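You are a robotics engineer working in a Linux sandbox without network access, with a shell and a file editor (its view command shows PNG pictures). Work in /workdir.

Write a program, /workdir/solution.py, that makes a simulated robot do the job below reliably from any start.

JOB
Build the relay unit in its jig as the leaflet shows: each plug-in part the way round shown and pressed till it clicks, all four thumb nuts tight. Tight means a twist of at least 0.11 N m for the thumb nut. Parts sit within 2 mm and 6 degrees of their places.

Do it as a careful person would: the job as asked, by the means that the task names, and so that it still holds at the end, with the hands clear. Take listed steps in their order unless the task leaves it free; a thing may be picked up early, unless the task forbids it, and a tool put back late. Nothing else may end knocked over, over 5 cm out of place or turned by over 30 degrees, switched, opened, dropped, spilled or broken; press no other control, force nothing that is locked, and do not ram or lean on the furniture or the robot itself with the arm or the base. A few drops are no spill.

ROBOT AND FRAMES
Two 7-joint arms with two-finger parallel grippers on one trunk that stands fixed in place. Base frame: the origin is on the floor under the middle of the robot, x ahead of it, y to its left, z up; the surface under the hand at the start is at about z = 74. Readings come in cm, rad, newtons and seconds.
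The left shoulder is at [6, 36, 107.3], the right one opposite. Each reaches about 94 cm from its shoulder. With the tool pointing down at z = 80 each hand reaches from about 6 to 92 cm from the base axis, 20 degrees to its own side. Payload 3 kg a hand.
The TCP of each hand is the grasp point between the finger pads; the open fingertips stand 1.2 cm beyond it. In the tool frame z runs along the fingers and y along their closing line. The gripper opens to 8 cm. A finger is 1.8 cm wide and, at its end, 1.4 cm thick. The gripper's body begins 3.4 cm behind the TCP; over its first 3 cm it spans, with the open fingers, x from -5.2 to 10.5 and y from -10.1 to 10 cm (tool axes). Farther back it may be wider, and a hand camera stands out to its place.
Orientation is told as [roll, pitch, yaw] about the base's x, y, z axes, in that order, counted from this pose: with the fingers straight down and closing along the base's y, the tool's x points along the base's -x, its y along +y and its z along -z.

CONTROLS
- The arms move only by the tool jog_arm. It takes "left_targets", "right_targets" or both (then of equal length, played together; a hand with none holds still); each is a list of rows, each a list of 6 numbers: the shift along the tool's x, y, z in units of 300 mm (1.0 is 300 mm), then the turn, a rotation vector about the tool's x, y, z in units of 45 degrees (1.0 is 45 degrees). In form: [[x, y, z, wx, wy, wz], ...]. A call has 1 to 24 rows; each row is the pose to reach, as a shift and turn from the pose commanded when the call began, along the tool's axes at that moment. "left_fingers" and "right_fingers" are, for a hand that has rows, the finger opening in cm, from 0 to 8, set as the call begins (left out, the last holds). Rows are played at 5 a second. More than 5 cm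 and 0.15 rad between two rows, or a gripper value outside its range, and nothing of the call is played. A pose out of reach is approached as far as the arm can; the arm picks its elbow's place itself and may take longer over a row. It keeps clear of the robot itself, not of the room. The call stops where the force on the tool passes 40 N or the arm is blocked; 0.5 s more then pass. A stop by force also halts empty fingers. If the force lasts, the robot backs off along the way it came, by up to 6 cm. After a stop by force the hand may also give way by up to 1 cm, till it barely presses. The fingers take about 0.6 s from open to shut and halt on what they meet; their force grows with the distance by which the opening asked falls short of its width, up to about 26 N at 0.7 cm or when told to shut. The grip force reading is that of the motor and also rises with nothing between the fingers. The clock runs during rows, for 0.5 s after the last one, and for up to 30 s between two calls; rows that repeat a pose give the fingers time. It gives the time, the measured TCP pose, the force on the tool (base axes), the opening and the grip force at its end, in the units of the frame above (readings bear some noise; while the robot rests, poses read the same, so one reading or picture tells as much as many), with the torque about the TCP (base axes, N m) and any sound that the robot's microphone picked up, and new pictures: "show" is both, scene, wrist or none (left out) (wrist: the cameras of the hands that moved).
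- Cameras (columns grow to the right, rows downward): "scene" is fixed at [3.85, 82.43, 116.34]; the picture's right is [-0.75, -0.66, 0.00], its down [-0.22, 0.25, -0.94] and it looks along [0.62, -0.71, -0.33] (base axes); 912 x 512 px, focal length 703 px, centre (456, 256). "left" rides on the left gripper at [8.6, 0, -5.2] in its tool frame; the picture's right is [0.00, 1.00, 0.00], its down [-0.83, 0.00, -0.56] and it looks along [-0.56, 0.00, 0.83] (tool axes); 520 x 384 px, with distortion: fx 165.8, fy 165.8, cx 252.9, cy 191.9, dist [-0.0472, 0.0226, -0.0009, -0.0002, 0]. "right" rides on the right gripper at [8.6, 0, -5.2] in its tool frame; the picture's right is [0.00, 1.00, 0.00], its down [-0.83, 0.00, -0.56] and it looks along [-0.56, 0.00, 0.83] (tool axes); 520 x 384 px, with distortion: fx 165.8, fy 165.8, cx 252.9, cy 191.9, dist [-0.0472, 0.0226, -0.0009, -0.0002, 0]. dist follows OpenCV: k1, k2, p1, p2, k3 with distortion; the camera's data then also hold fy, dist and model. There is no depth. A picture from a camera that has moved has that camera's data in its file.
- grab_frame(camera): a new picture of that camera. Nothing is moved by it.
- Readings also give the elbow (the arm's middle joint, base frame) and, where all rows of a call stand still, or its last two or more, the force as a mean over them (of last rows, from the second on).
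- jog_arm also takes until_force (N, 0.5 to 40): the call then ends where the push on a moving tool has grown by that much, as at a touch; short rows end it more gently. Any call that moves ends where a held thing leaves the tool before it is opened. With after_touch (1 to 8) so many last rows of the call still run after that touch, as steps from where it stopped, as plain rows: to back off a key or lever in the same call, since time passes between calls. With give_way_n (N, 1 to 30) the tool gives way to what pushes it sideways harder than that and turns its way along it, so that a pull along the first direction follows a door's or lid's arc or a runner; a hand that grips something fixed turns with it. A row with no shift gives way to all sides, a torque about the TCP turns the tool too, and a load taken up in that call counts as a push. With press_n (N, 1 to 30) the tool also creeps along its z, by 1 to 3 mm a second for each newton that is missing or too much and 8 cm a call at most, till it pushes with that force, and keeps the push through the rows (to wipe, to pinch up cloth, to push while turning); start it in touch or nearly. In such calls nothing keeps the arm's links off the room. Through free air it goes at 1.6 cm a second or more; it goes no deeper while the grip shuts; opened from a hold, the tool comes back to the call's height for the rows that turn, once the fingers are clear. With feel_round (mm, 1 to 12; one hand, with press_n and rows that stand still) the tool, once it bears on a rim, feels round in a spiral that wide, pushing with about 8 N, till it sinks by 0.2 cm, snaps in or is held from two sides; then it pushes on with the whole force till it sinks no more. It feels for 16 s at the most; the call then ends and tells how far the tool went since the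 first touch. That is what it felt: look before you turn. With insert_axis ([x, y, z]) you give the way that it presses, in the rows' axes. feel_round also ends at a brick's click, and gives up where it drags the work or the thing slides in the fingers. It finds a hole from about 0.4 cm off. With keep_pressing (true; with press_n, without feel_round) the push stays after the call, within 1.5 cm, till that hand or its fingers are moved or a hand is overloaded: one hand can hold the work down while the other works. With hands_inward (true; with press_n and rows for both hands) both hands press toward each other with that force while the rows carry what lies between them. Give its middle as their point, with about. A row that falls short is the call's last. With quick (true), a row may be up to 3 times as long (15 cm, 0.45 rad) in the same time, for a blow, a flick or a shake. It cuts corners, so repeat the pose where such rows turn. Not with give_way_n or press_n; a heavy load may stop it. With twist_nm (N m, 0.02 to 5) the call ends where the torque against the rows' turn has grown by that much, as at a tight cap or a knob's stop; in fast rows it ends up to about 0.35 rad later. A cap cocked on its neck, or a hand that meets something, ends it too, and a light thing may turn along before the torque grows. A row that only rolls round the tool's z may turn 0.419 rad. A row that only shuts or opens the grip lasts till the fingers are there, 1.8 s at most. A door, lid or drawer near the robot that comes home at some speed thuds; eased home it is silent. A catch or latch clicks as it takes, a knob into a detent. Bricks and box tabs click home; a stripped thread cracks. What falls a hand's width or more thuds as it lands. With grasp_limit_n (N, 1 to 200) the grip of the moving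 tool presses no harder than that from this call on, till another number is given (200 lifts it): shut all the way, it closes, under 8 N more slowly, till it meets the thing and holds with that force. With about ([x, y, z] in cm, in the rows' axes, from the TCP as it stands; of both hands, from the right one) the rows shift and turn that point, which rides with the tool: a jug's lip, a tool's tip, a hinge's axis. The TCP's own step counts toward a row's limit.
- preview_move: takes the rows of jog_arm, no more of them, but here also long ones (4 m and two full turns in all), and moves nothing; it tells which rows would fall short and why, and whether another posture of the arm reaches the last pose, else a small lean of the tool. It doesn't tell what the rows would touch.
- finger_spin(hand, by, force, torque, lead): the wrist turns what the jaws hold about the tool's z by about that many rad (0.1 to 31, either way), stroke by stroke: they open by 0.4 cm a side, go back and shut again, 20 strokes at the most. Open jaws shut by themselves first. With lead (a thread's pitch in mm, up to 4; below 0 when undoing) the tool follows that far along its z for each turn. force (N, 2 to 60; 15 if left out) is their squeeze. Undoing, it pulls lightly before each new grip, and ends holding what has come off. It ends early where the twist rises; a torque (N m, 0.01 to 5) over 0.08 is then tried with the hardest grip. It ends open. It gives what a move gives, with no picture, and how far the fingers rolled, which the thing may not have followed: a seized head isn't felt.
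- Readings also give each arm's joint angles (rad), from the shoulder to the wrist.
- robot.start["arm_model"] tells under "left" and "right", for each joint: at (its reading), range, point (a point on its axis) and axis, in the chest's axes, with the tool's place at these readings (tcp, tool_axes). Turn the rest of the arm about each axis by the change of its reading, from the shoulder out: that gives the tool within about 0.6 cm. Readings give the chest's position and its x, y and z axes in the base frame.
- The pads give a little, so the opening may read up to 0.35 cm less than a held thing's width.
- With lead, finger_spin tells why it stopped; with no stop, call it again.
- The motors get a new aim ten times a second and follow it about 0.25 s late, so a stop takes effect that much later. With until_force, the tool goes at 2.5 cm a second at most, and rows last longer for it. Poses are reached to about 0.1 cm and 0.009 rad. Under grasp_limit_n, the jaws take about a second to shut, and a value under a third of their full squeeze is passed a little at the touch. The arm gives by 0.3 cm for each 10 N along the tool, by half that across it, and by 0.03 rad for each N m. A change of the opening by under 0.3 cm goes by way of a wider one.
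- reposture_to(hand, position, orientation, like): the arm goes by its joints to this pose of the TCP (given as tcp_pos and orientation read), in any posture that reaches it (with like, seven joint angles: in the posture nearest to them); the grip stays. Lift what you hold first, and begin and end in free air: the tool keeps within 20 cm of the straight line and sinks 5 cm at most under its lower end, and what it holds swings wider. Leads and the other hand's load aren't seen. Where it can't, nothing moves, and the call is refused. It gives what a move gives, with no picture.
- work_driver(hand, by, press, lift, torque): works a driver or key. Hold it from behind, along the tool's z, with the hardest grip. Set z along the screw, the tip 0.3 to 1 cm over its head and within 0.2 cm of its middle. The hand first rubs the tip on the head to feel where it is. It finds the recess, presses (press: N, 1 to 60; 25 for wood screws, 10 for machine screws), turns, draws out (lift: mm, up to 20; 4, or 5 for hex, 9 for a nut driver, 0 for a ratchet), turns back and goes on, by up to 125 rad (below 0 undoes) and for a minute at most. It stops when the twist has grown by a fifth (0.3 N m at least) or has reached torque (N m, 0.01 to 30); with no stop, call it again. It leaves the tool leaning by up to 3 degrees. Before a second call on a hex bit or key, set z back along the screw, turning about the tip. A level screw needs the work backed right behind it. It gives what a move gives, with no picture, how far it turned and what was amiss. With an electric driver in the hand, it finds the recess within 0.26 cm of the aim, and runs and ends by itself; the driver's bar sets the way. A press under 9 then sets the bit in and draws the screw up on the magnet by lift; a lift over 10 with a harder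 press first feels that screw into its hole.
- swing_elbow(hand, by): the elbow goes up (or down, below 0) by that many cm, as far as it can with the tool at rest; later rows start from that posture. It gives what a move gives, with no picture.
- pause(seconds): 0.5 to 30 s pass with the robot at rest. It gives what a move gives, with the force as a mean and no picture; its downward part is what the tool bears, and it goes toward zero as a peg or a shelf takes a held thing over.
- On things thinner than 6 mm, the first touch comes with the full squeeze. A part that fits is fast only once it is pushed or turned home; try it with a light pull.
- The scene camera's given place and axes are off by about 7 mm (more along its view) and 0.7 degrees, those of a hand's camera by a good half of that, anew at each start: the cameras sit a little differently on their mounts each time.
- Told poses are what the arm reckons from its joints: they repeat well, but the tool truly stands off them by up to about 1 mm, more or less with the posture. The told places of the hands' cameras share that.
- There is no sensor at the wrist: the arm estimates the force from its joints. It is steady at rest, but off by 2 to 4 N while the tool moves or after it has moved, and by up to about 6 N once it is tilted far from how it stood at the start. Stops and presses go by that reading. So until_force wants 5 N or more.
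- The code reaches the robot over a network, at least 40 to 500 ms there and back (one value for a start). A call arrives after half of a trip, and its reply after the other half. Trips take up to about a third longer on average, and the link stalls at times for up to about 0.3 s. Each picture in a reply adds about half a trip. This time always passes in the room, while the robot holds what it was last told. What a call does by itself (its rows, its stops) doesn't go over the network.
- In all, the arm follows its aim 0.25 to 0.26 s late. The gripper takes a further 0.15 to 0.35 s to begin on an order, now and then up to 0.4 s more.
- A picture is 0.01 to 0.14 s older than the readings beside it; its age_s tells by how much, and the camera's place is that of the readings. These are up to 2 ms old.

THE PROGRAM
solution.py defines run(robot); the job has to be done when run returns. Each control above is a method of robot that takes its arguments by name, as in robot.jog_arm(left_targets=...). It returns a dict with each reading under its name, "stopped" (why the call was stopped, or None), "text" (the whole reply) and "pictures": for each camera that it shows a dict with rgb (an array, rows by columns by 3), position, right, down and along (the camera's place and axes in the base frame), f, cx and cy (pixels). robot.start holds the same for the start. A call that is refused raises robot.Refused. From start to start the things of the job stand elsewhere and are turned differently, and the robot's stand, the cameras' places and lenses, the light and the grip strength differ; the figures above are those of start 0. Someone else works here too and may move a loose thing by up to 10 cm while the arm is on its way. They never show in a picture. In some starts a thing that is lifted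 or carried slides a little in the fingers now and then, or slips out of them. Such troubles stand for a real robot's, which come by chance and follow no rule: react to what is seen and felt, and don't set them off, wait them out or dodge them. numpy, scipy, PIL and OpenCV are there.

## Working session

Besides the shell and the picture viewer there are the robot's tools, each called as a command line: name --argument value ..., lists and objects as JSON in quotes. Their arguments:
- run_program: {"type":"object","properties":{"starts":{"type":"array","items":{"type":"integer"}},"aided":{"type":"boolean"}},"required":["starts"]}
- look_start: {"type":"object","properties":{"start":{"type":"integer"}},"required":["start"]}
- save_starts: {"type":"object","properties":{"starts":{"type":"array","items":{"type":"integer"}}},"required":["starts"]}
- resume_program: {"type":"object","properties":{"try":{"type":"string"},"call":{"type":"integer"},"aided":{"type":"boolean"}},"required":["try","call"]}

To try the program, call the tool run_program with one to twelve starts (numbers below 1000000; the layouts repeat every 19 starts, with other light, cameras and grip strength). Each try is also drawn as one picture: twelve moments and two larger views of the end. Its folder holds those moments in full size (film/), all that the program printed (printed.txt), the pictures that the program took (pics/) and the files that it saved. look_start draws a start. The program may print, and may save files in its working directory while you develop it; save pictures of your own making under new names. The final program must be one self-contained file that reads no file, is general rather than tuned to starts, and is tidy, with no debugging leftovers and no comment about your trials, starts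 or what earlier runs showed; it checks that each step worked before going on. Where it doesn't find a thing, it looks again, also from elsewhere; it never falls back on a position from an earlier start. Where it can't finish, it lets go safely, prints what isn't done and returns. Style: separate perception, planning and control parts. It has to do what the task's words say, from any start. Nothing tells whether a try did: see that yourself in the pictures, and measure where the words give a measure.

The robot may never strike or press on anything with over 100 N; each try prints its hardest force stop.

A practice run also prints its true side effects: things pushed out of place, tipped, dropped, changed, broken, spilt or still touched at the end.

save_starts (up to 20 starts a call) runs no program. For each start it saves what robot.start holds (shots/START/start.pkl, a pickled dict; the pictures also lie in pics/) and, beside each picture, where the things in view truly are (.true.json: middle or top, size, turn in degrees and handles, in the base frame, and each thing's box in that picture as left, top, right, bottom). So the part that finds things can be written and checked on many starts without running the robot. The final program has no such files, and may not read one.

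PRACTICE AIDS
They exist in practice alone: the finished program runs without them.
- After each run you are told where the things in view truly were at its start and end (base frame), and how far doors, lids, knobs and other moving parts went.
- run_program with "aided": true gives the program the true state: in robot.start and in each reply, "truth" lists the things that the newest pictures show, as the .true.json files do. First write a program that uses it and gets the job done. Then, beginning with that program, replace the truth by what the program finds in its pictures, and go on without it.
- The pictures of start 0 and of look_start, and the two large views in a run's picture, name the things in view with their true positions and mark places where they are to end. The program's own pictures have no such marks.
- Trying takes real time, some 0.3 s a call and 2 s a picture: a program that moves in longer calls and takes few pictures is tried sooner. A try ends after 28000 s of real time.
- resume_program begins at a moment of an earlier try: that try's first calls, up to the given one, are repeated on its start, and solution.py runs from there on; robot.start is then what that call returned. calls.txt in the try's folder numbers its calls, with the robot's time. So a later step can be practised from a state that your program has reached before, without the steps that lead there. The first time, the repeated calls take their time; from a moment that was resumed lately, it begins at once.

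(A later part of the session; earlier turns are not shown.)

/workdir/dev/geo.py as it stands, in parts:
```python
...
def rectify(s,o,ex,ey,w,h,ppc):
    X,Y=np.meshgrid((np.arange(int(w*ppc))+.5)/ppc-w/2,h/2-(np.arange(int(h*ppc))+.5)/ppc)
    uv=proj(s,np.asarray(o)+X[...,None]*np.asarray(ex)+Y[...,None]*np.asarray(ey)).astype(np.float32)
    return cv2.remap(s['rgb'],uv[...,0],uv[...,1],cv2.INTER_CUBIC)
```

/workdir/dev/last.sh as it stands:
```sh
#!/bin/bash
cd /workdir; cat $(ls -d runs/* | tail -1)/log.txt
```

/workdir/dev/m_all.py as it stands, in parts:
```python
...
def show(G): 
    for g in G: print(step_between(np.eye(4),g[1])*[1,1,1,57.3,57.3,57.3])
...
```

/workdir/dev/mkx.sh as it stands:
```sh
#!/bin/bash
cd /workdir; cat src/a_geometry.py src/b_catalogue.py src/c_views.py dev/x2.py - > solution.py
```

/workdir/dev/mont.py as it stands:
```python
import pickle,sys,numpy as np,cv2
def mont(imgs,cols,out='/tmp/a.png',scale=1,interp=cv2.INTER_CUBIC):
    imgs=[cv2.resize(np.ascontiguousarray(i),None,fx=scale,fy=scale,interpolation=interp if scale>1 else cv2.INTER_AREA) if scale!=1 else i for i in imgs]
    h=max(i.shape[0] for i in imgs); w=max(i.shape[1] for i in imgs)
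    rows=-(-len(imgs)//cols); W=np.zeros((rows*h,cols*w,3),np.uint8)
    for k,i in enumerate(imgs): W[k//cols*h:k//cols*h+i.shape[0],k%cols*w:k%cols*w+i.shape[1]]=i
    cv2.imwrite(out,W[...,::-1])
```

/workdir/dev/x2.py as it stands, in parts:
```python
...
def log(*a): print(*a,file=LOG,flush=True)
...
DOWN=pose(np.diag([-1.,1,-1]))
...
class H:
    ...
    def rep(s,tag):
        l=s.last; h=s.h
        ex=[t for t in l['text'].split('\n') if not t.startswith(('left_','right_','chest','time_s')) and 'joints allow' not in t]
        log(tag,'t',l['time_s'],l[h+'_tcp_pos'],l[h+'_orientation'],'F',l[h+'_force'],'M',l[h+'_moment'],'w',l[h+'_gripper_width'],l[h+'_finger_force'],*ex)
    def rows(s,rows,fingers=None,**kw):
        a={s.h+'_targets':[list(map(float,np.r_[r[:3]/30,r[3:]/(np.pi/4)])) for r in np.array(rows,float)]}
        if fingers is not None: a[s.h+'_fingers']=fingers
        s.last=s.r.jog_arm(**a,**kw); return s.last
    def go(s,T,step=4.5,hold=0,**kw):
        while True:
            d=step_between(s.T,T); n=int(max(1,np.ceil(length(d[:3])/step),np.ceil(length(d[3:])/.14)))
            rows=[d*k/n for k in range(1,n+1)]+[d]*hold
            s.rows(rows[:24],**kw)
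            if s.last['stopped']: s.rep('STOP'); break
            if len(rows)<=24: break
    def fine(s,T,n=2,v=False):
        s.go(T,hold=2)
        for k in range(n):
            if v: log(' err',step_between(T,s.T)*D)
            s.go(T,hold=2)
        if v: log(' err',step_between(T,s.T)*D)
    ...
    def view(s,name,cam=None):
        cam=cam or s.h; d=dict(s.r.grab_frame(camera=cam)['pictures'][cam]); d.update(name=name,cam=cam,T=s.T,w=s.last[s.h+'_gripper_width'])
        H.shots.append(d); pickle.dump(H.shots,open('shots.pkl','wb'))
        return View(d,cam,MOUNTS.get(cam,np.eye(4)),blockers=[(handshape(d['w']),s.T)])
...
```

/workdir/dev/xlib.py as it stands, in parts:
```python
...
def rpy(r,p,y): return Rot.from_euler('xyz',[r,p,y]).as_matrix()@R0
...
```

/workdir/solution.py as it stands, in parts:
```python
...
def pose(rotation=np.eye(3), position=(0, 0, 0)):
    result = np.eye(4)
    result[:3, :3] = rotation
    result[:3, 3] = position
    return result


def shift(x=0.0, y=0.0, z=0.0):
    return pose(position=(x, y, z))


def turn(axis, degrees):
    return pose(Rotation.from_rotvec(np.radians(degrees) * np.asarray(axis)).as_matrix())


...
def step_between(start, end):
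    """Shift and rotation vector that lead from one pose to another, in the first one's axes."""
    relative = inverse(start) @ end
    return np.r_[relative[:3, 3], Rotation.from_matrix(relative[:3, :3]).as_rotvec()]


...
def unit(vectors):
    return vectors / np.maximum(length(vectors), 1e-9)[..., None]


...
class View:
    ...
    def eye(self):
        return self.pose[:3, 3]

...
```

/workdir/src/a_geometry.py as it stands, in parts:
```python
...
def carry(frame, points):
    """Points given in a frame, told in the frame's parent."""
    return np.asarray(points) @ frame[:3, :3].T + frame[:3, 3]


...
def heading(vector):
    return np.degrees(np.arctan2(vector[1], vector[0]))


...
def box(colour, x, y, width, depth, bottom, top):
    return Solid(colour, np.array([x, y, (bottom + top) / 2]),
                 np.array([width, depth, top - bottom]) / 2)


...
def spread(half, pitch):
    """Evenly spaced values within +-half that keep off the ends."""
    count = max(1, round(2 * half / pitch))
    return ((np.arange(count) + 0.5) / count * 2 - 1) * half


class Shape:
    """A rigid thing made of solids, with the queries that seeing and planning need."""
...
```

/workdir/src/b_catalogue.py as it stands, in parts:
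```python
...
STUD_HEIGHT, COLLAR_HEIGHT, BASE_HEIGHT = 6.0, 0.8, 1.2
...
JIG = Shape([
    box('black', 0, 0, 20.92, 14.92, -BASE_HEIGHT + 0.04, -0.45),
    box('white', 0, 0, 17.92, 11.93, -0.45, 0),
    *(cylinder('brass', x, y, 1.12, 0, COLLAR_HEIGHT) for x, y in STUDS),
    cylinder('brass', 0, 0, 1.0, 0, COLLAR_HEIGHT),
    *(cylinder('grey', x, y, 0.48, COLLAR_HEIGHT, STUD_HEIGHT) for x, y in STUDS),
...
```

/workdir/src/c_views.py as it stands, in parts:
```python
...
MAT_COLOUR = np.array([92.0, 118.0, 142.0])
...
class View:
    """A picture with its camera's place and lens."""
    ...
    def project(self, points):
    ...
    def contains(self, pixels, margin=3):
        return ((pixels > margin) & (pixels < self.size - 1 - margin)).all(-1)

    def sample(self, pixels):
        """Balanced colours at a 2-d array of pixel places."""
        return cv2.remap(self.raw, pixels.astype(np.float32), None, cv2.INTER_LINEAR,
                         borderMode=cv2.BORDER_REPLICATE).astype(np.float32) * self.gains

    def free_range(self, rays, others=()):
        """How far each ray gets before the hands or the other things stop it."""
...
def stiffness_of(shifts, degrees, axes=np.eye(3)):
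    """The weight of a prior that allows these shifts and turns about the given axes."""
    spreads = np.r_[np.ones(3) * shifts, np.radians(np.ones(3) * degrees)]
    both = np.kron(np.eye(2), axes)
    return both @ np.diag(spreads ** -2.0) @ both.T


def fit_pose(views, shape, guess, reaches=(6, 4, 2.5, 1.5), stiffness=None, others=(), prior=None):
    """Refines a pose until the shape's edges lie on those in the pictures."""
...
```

```bash
cd /workdir && dev/last.sh | grep -v '^up\|^gripped\|^found'
```

```text
err [ 0.     0.049 -5.353 -0.001 -0.286 -0.295]
down t 101.8 [65.11, -3.88, 80.24] [0.0, -0.005, 0.002] F [-1.7, 1.0, -1.3] M [0.02, -0.3, 0.0] w 1.05 38.2 stopped in row 23 (right hand): the force on the tool changed by as much as was asked; the commanded pose now lies on the row's line, as far along as the tool got
[-0.07   0.06   0.077 -0.001 -0.286 -0.295]
err [-0.075 -0.    -5.353  0.    -0.115  0.106]
down t 121.7 [65.08, -18.21, 80.28] [0.0, -0.002, -0.005] F [-0.9, 0.1, 0.1] M [0.33, -0.15, 0.13] w 1.05 37.8 stopped in row 23 (right hand): the force on the tool changed by as much as was asked; the commanded pose now lies on the row's line, as far along as the tool got
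[-0.085  0.03   0.037  0.    -0.115  0.106]
err [ 0.042 -0.03  -5.353  0.057 -0.    -0.18 ]
down t 137.8 [55.81, -3.43, 85.54] [-0.001, 0.0, 0.0] F [0.8, 0.0, -0.3] M [0.1, 0.0, 0.11] w 1.05 38.1 stopped in row 4 (right hand): the force on the tool changed by as much as was asked; the commanded pose now lies on the row's line, as far along as the tool got
[ 0.032 -0.02  -5.223  0.057 -0.    -0.18 ]
feel t 145.5 [55.84, -3.31, 80.34] [0.003, -0.002, -0.006] F [0.2, 0.6, 0.7] M [0.12, 0.03, 0.0] w 1.05 37.9 the right tool went since the first touch: [0.01, 0.13, -5.19] stopped in row 3 (right hand): it sank and bears again, or is held from two sides; the commanded pose is now the measured one
[ 0.002  0.101 -0.023 -0.172 -0.115  0.164]
err [ 0.094  0.03  -5.473 -0.287 -0.228 -0.295]
down t 164.0 [55.72, -18.78, 85.46] [0.005, -0.004, 0.002] F [-1.2, 0.8, 1.1] M [0.23, -0.13, -0.01] w 1.1 38.2 stopped in row 3 (right hand): the force on the tool changed by as much as was asked; the commanded pose now lies on the row's line, as far along as the tool got
[ 0.074  0.03  -5.143 -0.287 -0.228 -0.295]
feel t 172.9 [55.83, -18.82, 80.25] [-0.002, -0.003, 0.002] F [-0.6, 2.5, -0.1] M [-0.05, -0.12, 0.14] w 1.1 38.0 the right tool went since the first touch: [0.1, -0.03, -5.19] stopped in row 3 (right hand): it sank and bears again, or is held from two sides; the commanded pose is now the measured one
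[-0.037 -0.009  0.067  0.114 -0.172 -0.294]
inhand [ 0.032 -0.069 -0.089 -0.03   0.256 -0.046] 0.7367556469494096
board [ 0.114  0.027  0.111 -0.952 -0.493 -0.016] 0.31971547696710956 rel [-0.015 -0.135  5.752  0.807  0.066 -0.037]
inhand [ 0.005 -0.041  0.023 -0.041  0.021  0.008] 0.7319771515826897
board [ 0.121  0.063  0.168 -0.821 -0.857  0.105] 0.3561760887459274 rel [-0.069 -0.101  5.49   0.749  0.925 -0.146]
down t 199.9 [60.4, -10.94, 82.09] [0.002, 0.004, -1.574] F [-0.6, 1.5, -1.0] M [0.08, -0.12, -0.04] w 1.15 37.1 stopped in row 17 (right hand): the force on the tool changed by as much as was asked; the commanded pose now lies on the row's line, as far along as the tool got
[ 0.048  0.092  0.043 -0.043 -0.047  0.042]
[ 0.114  0.05  -1.083  0.115  0.     0.336]
down t 219.2 [55.85, -18.8, 82.5] [-0.002, -0.002, -0.009] F [0.2, 0.6, -0.1] M [0.01, -0.17, 0.14] w 1.88 38.7 stopped in row 9 (right hand): the force on the tool changed by as much as was asked; the commanded pose now lies on the row's line, as far along as the tool got
[-0.056  0.011 -0.483  0.115 -0.114  0.336]
spin t 270.7 [55.66, -18.84, 82.3] [0.003, -0.002, 0.04] F [-1.1, 1.1, -0.6] M [0.13, -0.05, -0.08] w 3.12 0.2 fingers rolled: 12.497 strokes: 6
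[ 0.133 -0.03  -0.283 -0.174 -0.111 -2.472] 67.37606930732727
spin t 322.3 [55.65, -18.86, 82.12] [0.009, -0.007, 0.096] F [-2.8, 2.5, -0.2] M [0.08, -0.35, 0.1] w 2.92 0.0 fingers rolled: 12.497 strokes: 6
[ 0.143 -0.05  -0.103 -0.535 -0.375 -5.683] 69.1111810207367
spin t 373.9 [55.66, -18.88, 81.93] [0.007, -0.005, 0.15] F [-0.3, 1.5, 0.5] M [0.06, 0.0, -0.1] w 2.92 0.0 fingers rolled: 12.497 strokes: 6
[ 0.133 -0.07   0.087 -0.422 -0.255 -8.776] 77.63192129135132
spin t 389.8 [55.64, -18.88, 81.9] [0.009, -0.013, 0.009] F [-1.6, 0.4, -1.2] M [0.23, -0.21, 0.01] w 2.95 0.1 fingers rolled: 1.082 strokes: 2 stopped: the twist at the wrist rose to the torque asked for
[ 0.153 -0.07   0.117 -0.52  -0.742 -0.699] 19.721858501434326
{'stopped': 'the twist at the wrist rose to the torque asked for', 'time_s': 389.8, 'chest position': [-0.01, 0.0, 107.31], 'chest axes': [[1.0, 0.0, 0.0], [0.0, 1.0, 0.0], [0.0, 0.0, 1.0]], 'fingers rolled': 1.082, 'strokes': 2, 'pictures': {}}
344.69865012168884
```

```bash
cd /workdir && cat > /tmp/t.py <<'EOF'
import sys; sys.path.insert(0,'/workdir/dev')
from lib import *
S=pickle.load(open('runs/008_start1/shots.pkl','rb')); print([s['name'] for s in S])
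c=lambda i:cv2.resize(S[i]['rgb'][160:320,173:333][::-1,::-1],None,fx=2.4,fy=2.4,interpolation=cv2.INTER_CUBIC)
sc=cv2.resize(S[14]['rgb'][150:310,345:505],None,fx=2.4,fy=2.4,interpolation=cv2.INTER_CUBIC)
a=np.hstack([c(0),c(2),c(15),c(len(S)-1)]); b=np.hstack([S[11]['rgb'][::-1,::-1],pickle.load(open('runs/007_start1/shots.pkl','rb'))[2]['rgb'][::-1,::-1],sc])
mont([a,b],1)
EOF
python3 /tmp/t.py
```

```text
['relay', 'pre', 'sp', 'pre', 'sp', 'pre', 'sp', 'pre', 'sp', 'pre', 'hover', 'hover', 'pre', 'nut', 'nut', 'nut', 'nut', 'nut', 'nut', 'nut', 'nut']
```

View /tmp/a.png

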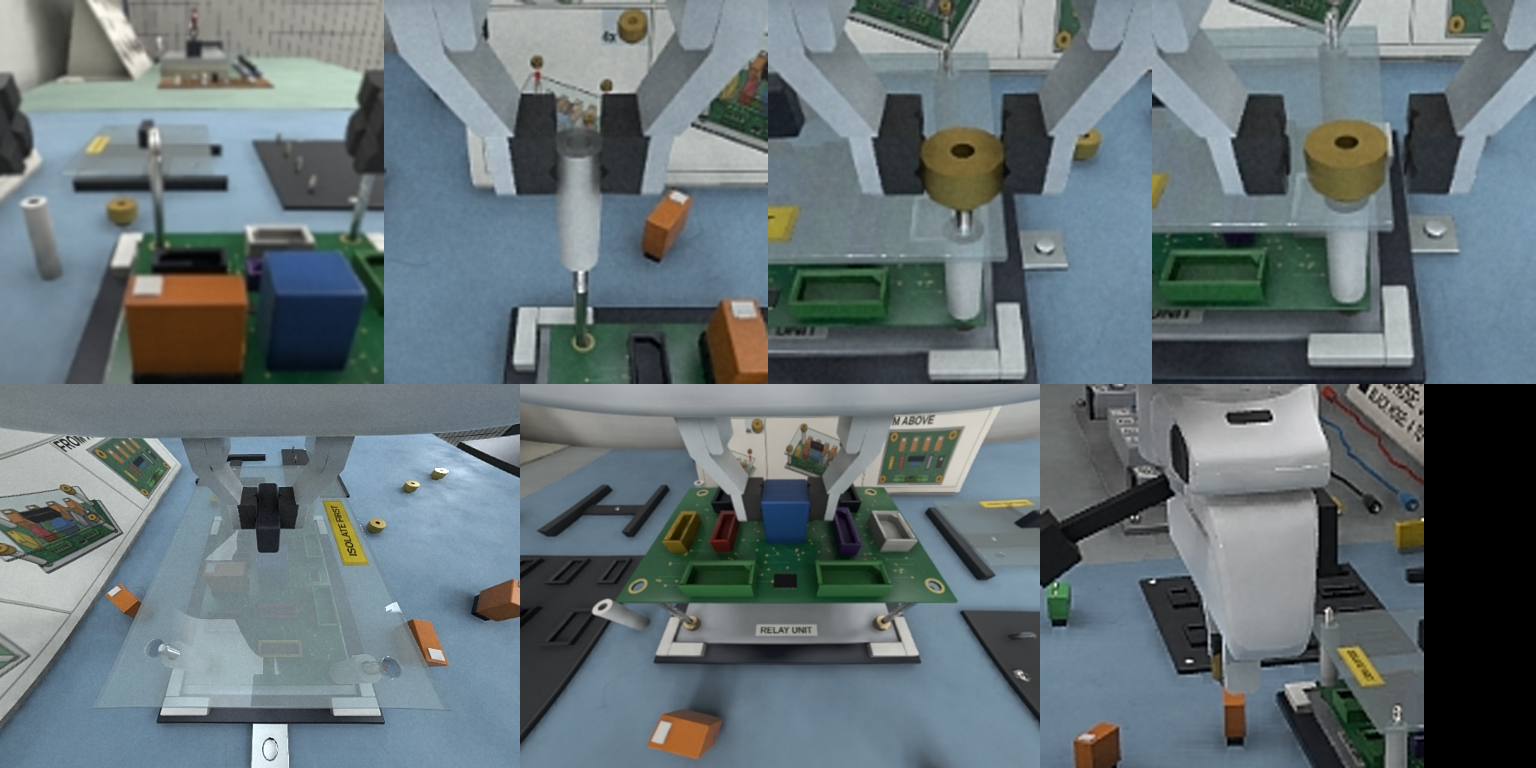

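```bash
cd /workdir
dev/mkx.sh <<'EOF'
def run(robot):
    R=H(robot,'right'); c=robot.start['pictures']['scene']['position']
    p=np.array([48,-48,95.]); d=unit(p+[0,0,8]-c)
    R.go(shift(*p)@DOWN)
    y=d; x=-unit(np.cross(y,Z)); T=pose(np.c_[x,y,np.cross(x,y)],p)
    R.go(T,hold=3,fingers=2); R.view('side','scene'); R.rep('a')
    R.go(T@turn(Z,90),hold=3); R.view('back','scene'); R.rep('b'); R.view('w')
    R.go(shift(45,-35,90)@DOWN,hold=2)
    for name,Ts in (('away',[shift(45,-35,85)@turn(Y,60)@DOWN]),('far',[shift(80,-35,85)@DOWN,shift(86,-35,77)@DOWN,shift(88,-35,77)@DOWN]),('yaw',[shift(45,-35,85)@turn(Z,a)@DOWN for a in (-60,-115,-130,-170)]),('side',[shift(45,-35,78)@turn(X,60)@DOWN,shift(45,-35,78)@turn(X,-60)@DOWN])):
        r=robot.preview_move(right_targets=[list(map(float,step_between(R.T,T)/[30,30,30,np.pi/4,np.pi/4,np.pi/4])) for T in Ts]); log(name,{k:v for k,v in r.items() if k!='truth'})
    for T in (turn(Y,60),np.eye(4),turn(X,60),np.eye(4),turn(X,-60),np.eye(4),turn(Y,-60),np.eye(4)):
        R.go(shift(45,-35,95)@T@DOWN,hold=1); log(R.last['right_joint angles'],R.last['right_force'],R.last['right_orientation'])
    R.go(shift(90,-45,85)@DOWN,hold=1); R.rep('far'); log(R.last['right_joint angles']); R.rows([[0]*6]); R.rep('zero'); R.rows([[3,0,0,0,0,0]]); R.rep('back3')
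EOF
```

```text
(no output)
```

run_program --starts '[1]' --aided true

```text
start 1: the program ran to its end; ended at 40 s after 22 calls; force stops 0; side effects: none; picture: runs/009_start1/film.png
truly, at the start (base frame, cm): main board middle [73.8, 15.0, 76.5], turned -90.0 degrees; long spacer middle [74.0, 0.9, 76.0], turned -76.0 degrees; long spacer middle [56.1, 2.4, 76.0], turned 71.0 degrees; long spacer middle [33.7, -25.4, 76.0], turned -97.0 degrees; long spacer middle [70.9, -19.2, 76.0], turned -19.0 degrees; guard cover middle [68.0, -41.4, 76.0], turned 90.0 degrees; plug-in relay middle [40.3, -8.8, 75.5], turned 138.0 degrees; plug-in relay middle [49.2, -5.2, 75.5], turned -10.0 degrees; plug-in relay middle [36.4, 22.4, 75.5], turned 52.0 degrees; plug-in relay middle [72.5, -8.6, 75.5], turned -124.0 degrees; red fuse middle [32.6, 17.3, 75.3], turned 150.0 degrees; yellow fuse middle [70.3, 26.9, 75.3], turned -80.0 degrees; logic card middle [55.8, 12.6, 76.2], turned -90.0 degrees; power converter middle [89.4, 6.9, 75.3], turned -38.0 degrees; terminal plug middle [40.6, 18.3, 75.2], turned 82.0 degrees; terminal plug middle [63.2, 30.6, 75.2], turned -13.0 degrees
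truly, at the end (base frame, cm): main board middle [73.8, 15.0, 76.5], turned -90.0 degrees; long spacer middle [74.0, 0.9, 76.0], turned -76.0 degrees; long spacer middle [56.1, 2.4, 76.0], turned 71.0 degrees; long spacer middle [33.7, -25.4, 76.0], turned -97.0 degrees; long spacer middle [70.9, -19.2, 76.0], turned -19.0 degrees; guard cover middle [68.0, -41.4, 76.0], turned 90.0 degrees; plug-in relay middle [40.3, -8.8, 75.5], turned 138.0 degrees; plug-in relay middle [49.2, -5.2, 75.5], turned -10.0 degrees; plug-in relay middle [36.4, 22.4, 75.5], turned 52.0 degrees; plug-in relay middle [72.5, -8.6, 75.5], turned -124.0 degrees; red fuse middle [32.6, 17.3, 75.3], turned 150.0 degrees; yellow fuse middle [70.3, 26.9, 75.3], turned -80.0 degrees; logic card middle [55.8, 12.6, 76.2], turned -90.0 degrees; power converter middle [89.4, 6.9, 75.3], turned -38.0 degrees; terminal plug middle [40.6, 18.3, 75.2], turned 82.0 degrees; terminal plug middle [63.2, 30.6, 75.2], turned -13.0 degrees
```

```bash
cd /workdir && dev/last.sh; cat > /tmp/t.py <<'EOF'
import sys; sys.path.insert(0,'/workdir/dev')
from lib import *
from geo import rectify
S=pickle.load(open('runs/009_start1/shots.pkl','rb'))
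def grid(im,w,h,ppc):
    im=im.copy()
    for x in range(-int(w/2),int(w/2)+1):
        for y in range(-int(h/2),int(h/2)+1):
            cv2.drawMarker(im,(int((x+w/2)*ppc),int((h/2-y)*ppc)),(255,0,255) if x%5 or y%5 else (255,255,0),cv2.MARKER_CROSS,3 if x or y!=-10 else 14)
    return im
o=[]
for s,ax in zip(S,(0,1)):
    T=s['T']; o.append(grid(rectify(s,carry(T,[0,0,-10]),T[:3,ax],-T[:3,2],28,28,30),28,28,30))
mont(o,2)
EOF
python3 /tmp/t.py
```

```text
a t 3.9 [48.08, -48.01, 94.97] [-0.283, 0.0, -0.304] F [-1.2, 1.2, -0.2] M [0.08, -0.27, 0.04] w 1.98 0.0
b t 7.9 [47.97, -47.94, 94.98] [-0.005, -0.279, -1.868] F [0.3, 0.5, -0.4] M [0.0, 0.0, 0.13] w 1.98 0.1
away {'stopped': None, 'text': 'every row is in reach', 'every row is in reach': '', 'pictures': {}}
far {'stopped': None, 'text': 'right hand would fall short: row 3 (row 3: the arm is stretched; short by 2.0 cm and 0.0 rad; no clear posture reaches the last pose from here; it does with the tool turned by [0.0, -0.524, 0.0] rad about the base axes)', 'right hand would fall short': 'row 3 (row 3: the arm is stretched; short by 2.0 cm and 0.0 rad; no clear posture reaches the last pose from here; it does with the tool turned by [0.0, -0.524, 0.0] rad about the base axes)', 'pictures': {}}
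yaw {'stopped': None, 'text': 'every row is in reach', 'every row is in reach': '', 'pictures': {}}
side {'stopped': None, 'text': 'every row is in reach', 'every row is in reach': '', 'pictures': {}}
[0.113, 0.379, -0.105, 1.962, 0.037, 1.854, -0.016] [-0.9, 0.9, -1.4] [0.002, 1.051, 0.0]
[0.117, -0.278, -0.094, 2.723, -0.044, 0.703, 0.061] [-0.6, 0.9, -0.3] [-0.002, 0.007, -0.003]
[0.236, 0.01, -0.604, 2.536, 0.983, 1.339, -1.007] [-2.5, 2.1, -0.6] [1.049, -0.003, 0.007]
[0.117, -0.284, -0.098, 2.731, -0.042, 0.684, 0.058] [-1.9, 1.5, -0.4] [0.002, -0.009, -0.002]
[0.063, 0.028, 0.354, 2.512, -0.948, 1.368, 1.011] [0.4, -1.6, 0.6] [-1.049, 0.007, -0.002]
[0.094, -0.274, -0.07, 2.723, -0.033, 0.693, 0.049] [-1.7, 1.3, -0.8] [-0.002, 0.0, 0.004]
[-0.937, -0.967, 1.44, 2.95, 2.768, 0.604, -1.836] [-2.3, 0.7, 0.6] [-0.009, -1.049, 0.007]
[-1.059, -0.588, 1.14, 2.676, 0.719, 0.881, -0.499] [-0.8, 0.9, 0.5] [0.004, 0.002, -0.004]
far t 38.2 [85.5, -43.9, 86.07] [0.005, -0.001, 0.0] F [-1.4, 0.9, -0.9] M [0.13, -0.16, 0.16] w 1.98 0.1 right hand out of reach, approached as far as the arm can: row 10 (row 10: joint 1 at its end (1 is at the shoulder); short by 0.4 cm and 0.0 rad)
[-2.857, -1.408, 2.002, 0.712, 1.141, 1.422, -0.361]
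zero t 39.1 [85.5, -43.9, 86.04] [0.003, -0.003, 0.0] F [-1.9, 1.1, -0.6] M [0.22, -0.22, 0.2] w 1.98 0.0
back3 t 40.2 [82.56, -43.83, 85.97] [0.002, -0.004, -0.002] F [0.0, 0.7, 0.4] M [0.07, -0.16, 0.07] w 1.98 0.1
```

View /tmp/a.png

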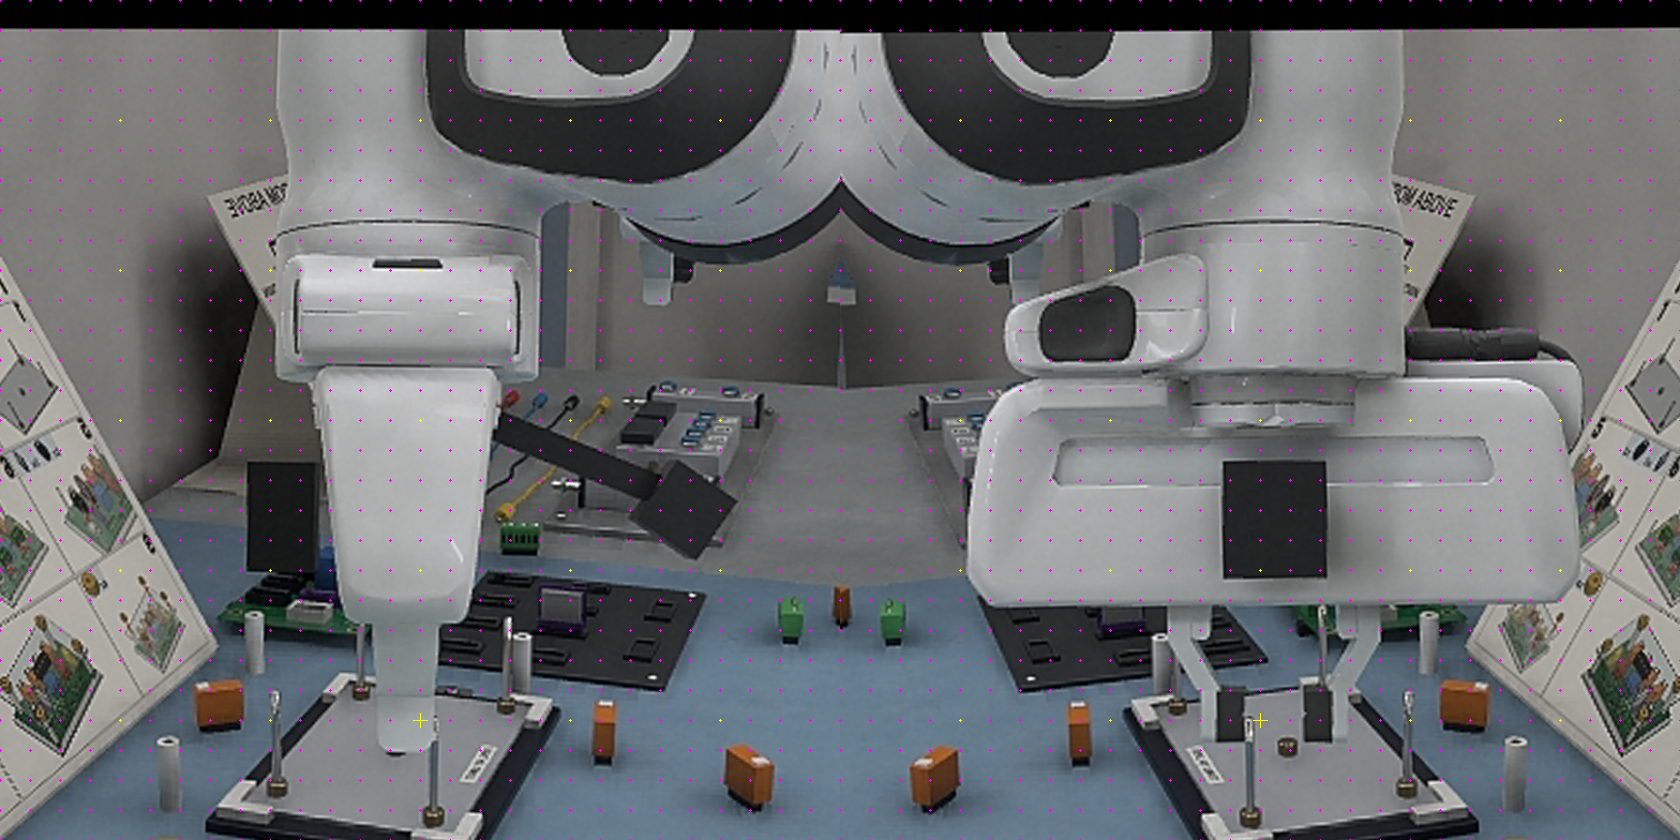

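```bash
cd /workdir
cat > src/d_finding.py <<'EOF'


def plan_view(view, frame, width, depth, cell):
    """The picture as seen from above on a frame's x-y plane, and where it has anything to show."""
    x, y = np.meshgrid(spread(width / 2, cell), spread(depth / 2, cell))
    points = carry(frame, np.stack([x, y, 0 * x], -1))
    pixels = view.project(points)
    return view.sample(pixels), view.contains(pixels), points


def mat_gains(view, table):
    """Gains that give the blue bench mat its true colour, or None if too little of it shows."""
    pixels = np.stack(np.meshgrid(*(np.arange(8, size - 8, 6.0) for size in view.size)), -1)
    rays = view.rays(pixels)
    ranges = (table - view.eye[2]) / np.minimum(rays[:, 2], -1e-3)
    colours = view.sample(pixels).reshape(-1, 3) / view.gains
    colours = colours[(ranges < 2.2 * (view.eye[2] - table) + 10) & (view.free_range(rays) > ranges)]
    red, green, blue = colours.T
    colours = colours[(blue > 1.2 * red) & (blue > 1.05 * green) & (green > 1.08 * red)
                      & (blue < 2.2 * red) & (blue > 50) & (blue < 250)]
    return MAT_COLOUR / np.median(colours, 0) if len(colours) > 120 else None


def find_jig(views, table):
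    """The jig is a bright plate in a dark frame; its studs tell the front from the back."""
    cell, guesses = 0.5, []
    grid = np.stack([*np.meshgrid(spread(13, cell), spread(13, cell)), np.zeros((52, 52))], -1)
    for view in views:
        rgb, _, points = plan_view(view, shift(62, 0, table + BASE_HEIGHT), 90, 110, cell)
        brightness = np.log(rgb.min(2) + 15)
        for yaw in range(-180, 0, 6):
            x, y, _ = np.moveaxis(abs(carry(turn(Z, -yaw), grid)), 2, 0)
            plate = (x < 8.7) & (y < 5.7)
            bars = [(x < 6.3) & (abs(y - 6.7) < 0.5), (y < 3.8) & (abs(x - 9.7) < 0.5)]
            rim = plate & ((x > 7) | (y > 4))
            means = [cv2.filter2D(brightness, -1, np.float32(mask / mask.sum()))
                     for mask in (plate, rim, *bars)]
            score = np.minimum(*means[:2]) - np.maximum(*means[2:])
            best = np.unravel_index(score.argmax(), score.shape)
            guesses.append((score[best], shift(*points[best] - [cell / 2, cell / 2, 0]) @ turn(Z, yaw)))
    guesses.sort(key=lambda guess: -guess[0])
    level = stiffness_of([2, 2, 0.2], [0.2, 0.2, 10])
    return max((fit_pose([view], JIG, guess @ turn(Z, flip), (6, 4, 3, 2, 1.5), level)
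                for _, guess in guesses[:3] for flip in (0, 180) for view in views),
               key=lambda fit: fit.support)
EOF
cat > /tmp/t.py <<'EOF'
import sys; sys.path.insert(0,'/workdir/dev')
from lib import *
from xlib import rpy
hand=Shape([box('any',0,0,4.4,21,-10,-3.4)]+[box('any',0,s*4.8,2.4,2.4,-1.2,1.7) for s in (-1,1)]+[box('any',0,s*5.6,2.6,3,-4,0) for s in (-1,1)],2)
ims=[];Js=[]
for i in range(19):
    s=pickle.load(open(f'shots/{i}/start.pkl','rb'))
    vs=[View(s['pictures'][h],h,blockers=[(hand,pose(rpy(*s[h+'_orientation']),s[h+'_tcp_pos']))]) for h in ('left','right')]
    for v in vs: v.gains=np.float32(mat_gains(v,74))
    f=find_jig(vs,74); print(i,f.pose[:3,3].round(1),round(heading(f.pose[:,0]),1),'%.2f'%f.support,*[v.gains.round(2) for v in vs]); Js.append(f.pose)
    for v in vs:
        rgb,ok,pts=plan_view(v,f.pose@shift(-8,0,-1.2),140,100,.1)
        sub=pts[::5,::5].reshape(-1,3); fr=v.free_range(unit(sub-v.eye)).reshape(200,280); ok&=np.kron(np.isinf(fr),np.ones((5,5)))>0
        ims.append((rgb.clip(0,255).astype(np.uint8),ok))
pickle.dump(Js,open('/tmp/jigs.pkl','wb'))
acc=sum(a*o[...,None].astype(np.float32) for a,o in ims)/np.maximum(sum(o.astype(int) for a,o in ims),1)[...,None]
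im=np.ascontiguousarray(acc.astype(np.uint8)[::-1])
for x in range(-70,70,10):
    for y in range(-40,50,10): cv2.drawMarker(im,(int((x+78)*10),int((50-y)*10)),(255,0,255),cv2.MARKER_CROSS,6 if x or y else 20)
mont([im],1)
EOF
time python3 /tmp/t.py
```

```text
0 [70.1  3.6 75.2] -90.5 0.85 [0.81 0.89 0.94] [0.85 0.93 0.99]
1 [ 60.2 -11.4  75. ] -90.1 0.92 [0.85 0.91 0.98] [0.96 0.98 1.  ]
2 [ 61.  -11.4  74.5] -90.3 0.83 [0.55 0.6  0.67] [0.85 0.91 1.04]
3 [59.9 -0.8 75.2] -90.3 0.87 [0.84 0.87 0.89] [0.97 1.04 1.08]
4 [65.5 -1.  74.7] -90.2 0.88 [0.78 0.85 0.93] [0.92 0.98 1.08]
5 [60.2 -5.9 75.5] -90.1 0.85 [0.91 0.99 1.09] [0.95 0.97 1.04]
6 [60.8 -0.6 74.6] -89.8 0.89 [0.81 0.86 0.92] [0.85 0.88 0.93]
7 [60.3 -5.7 75.1] -90.3 0.84 [0.86 0.94 1.04] [0.77 0.83 0.9 ]
8 [65.9 -0.9 75.2] -89.8 0.86 [0.98 1.06 1.14] [0.89 0.97 1.04]
9 [59.4 -5.6 75. ] -90.2 0.81 [0.84 0.86 0.9 ] [0.71 0.73 0.81]
10 [60.2  4.  75.2] -90.0 0.85 [0.77 0.84 0.95] [0.7  0.76 0.81]
11 [60.1 -5.7 75.7] -89.7 0.86 [1.   1.04 1.15] [1.31 1.39 1.51]
12 [60.1 -6.2 75.3] -89.9 0.83 [0.63 0.67 0.73] [0.7  0.74 0.8 ]
13 [70.3 -1.  75.2] -89.8 0.82 [0.77 0.84 0.9 ] [0.8  0.81 0.84]
14 [ 17.  -55.   75.2] -180.0 0.00 nan nan
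15 [59.9 -5.6 75.4] -89.9 0.88 [0.88 0.91 0.96] [1.14 1.2  1.28]
16 [ 60.4 -11.5  75. ] -89.8 0.86 [0.89 0.97 1.06] [1.11 1.17 1.26]
17 [60.3 -0.9 75.1] -90.3 0.80 [0.87 0.98 1.1 ] nan
18 [64.5 -5.8 75.7] -89.9 0.90 [1.01 1.11 1.18] [1.26 1.39 1.49]/tmp/t.py:14: RuntimeWarning: invalid value encountered in cast
  ims.append((rgb.clip(0,255).astype(np.uint8),ok))

real	0m36.386s
user	0m33.860s
sys	0m2.747s
```

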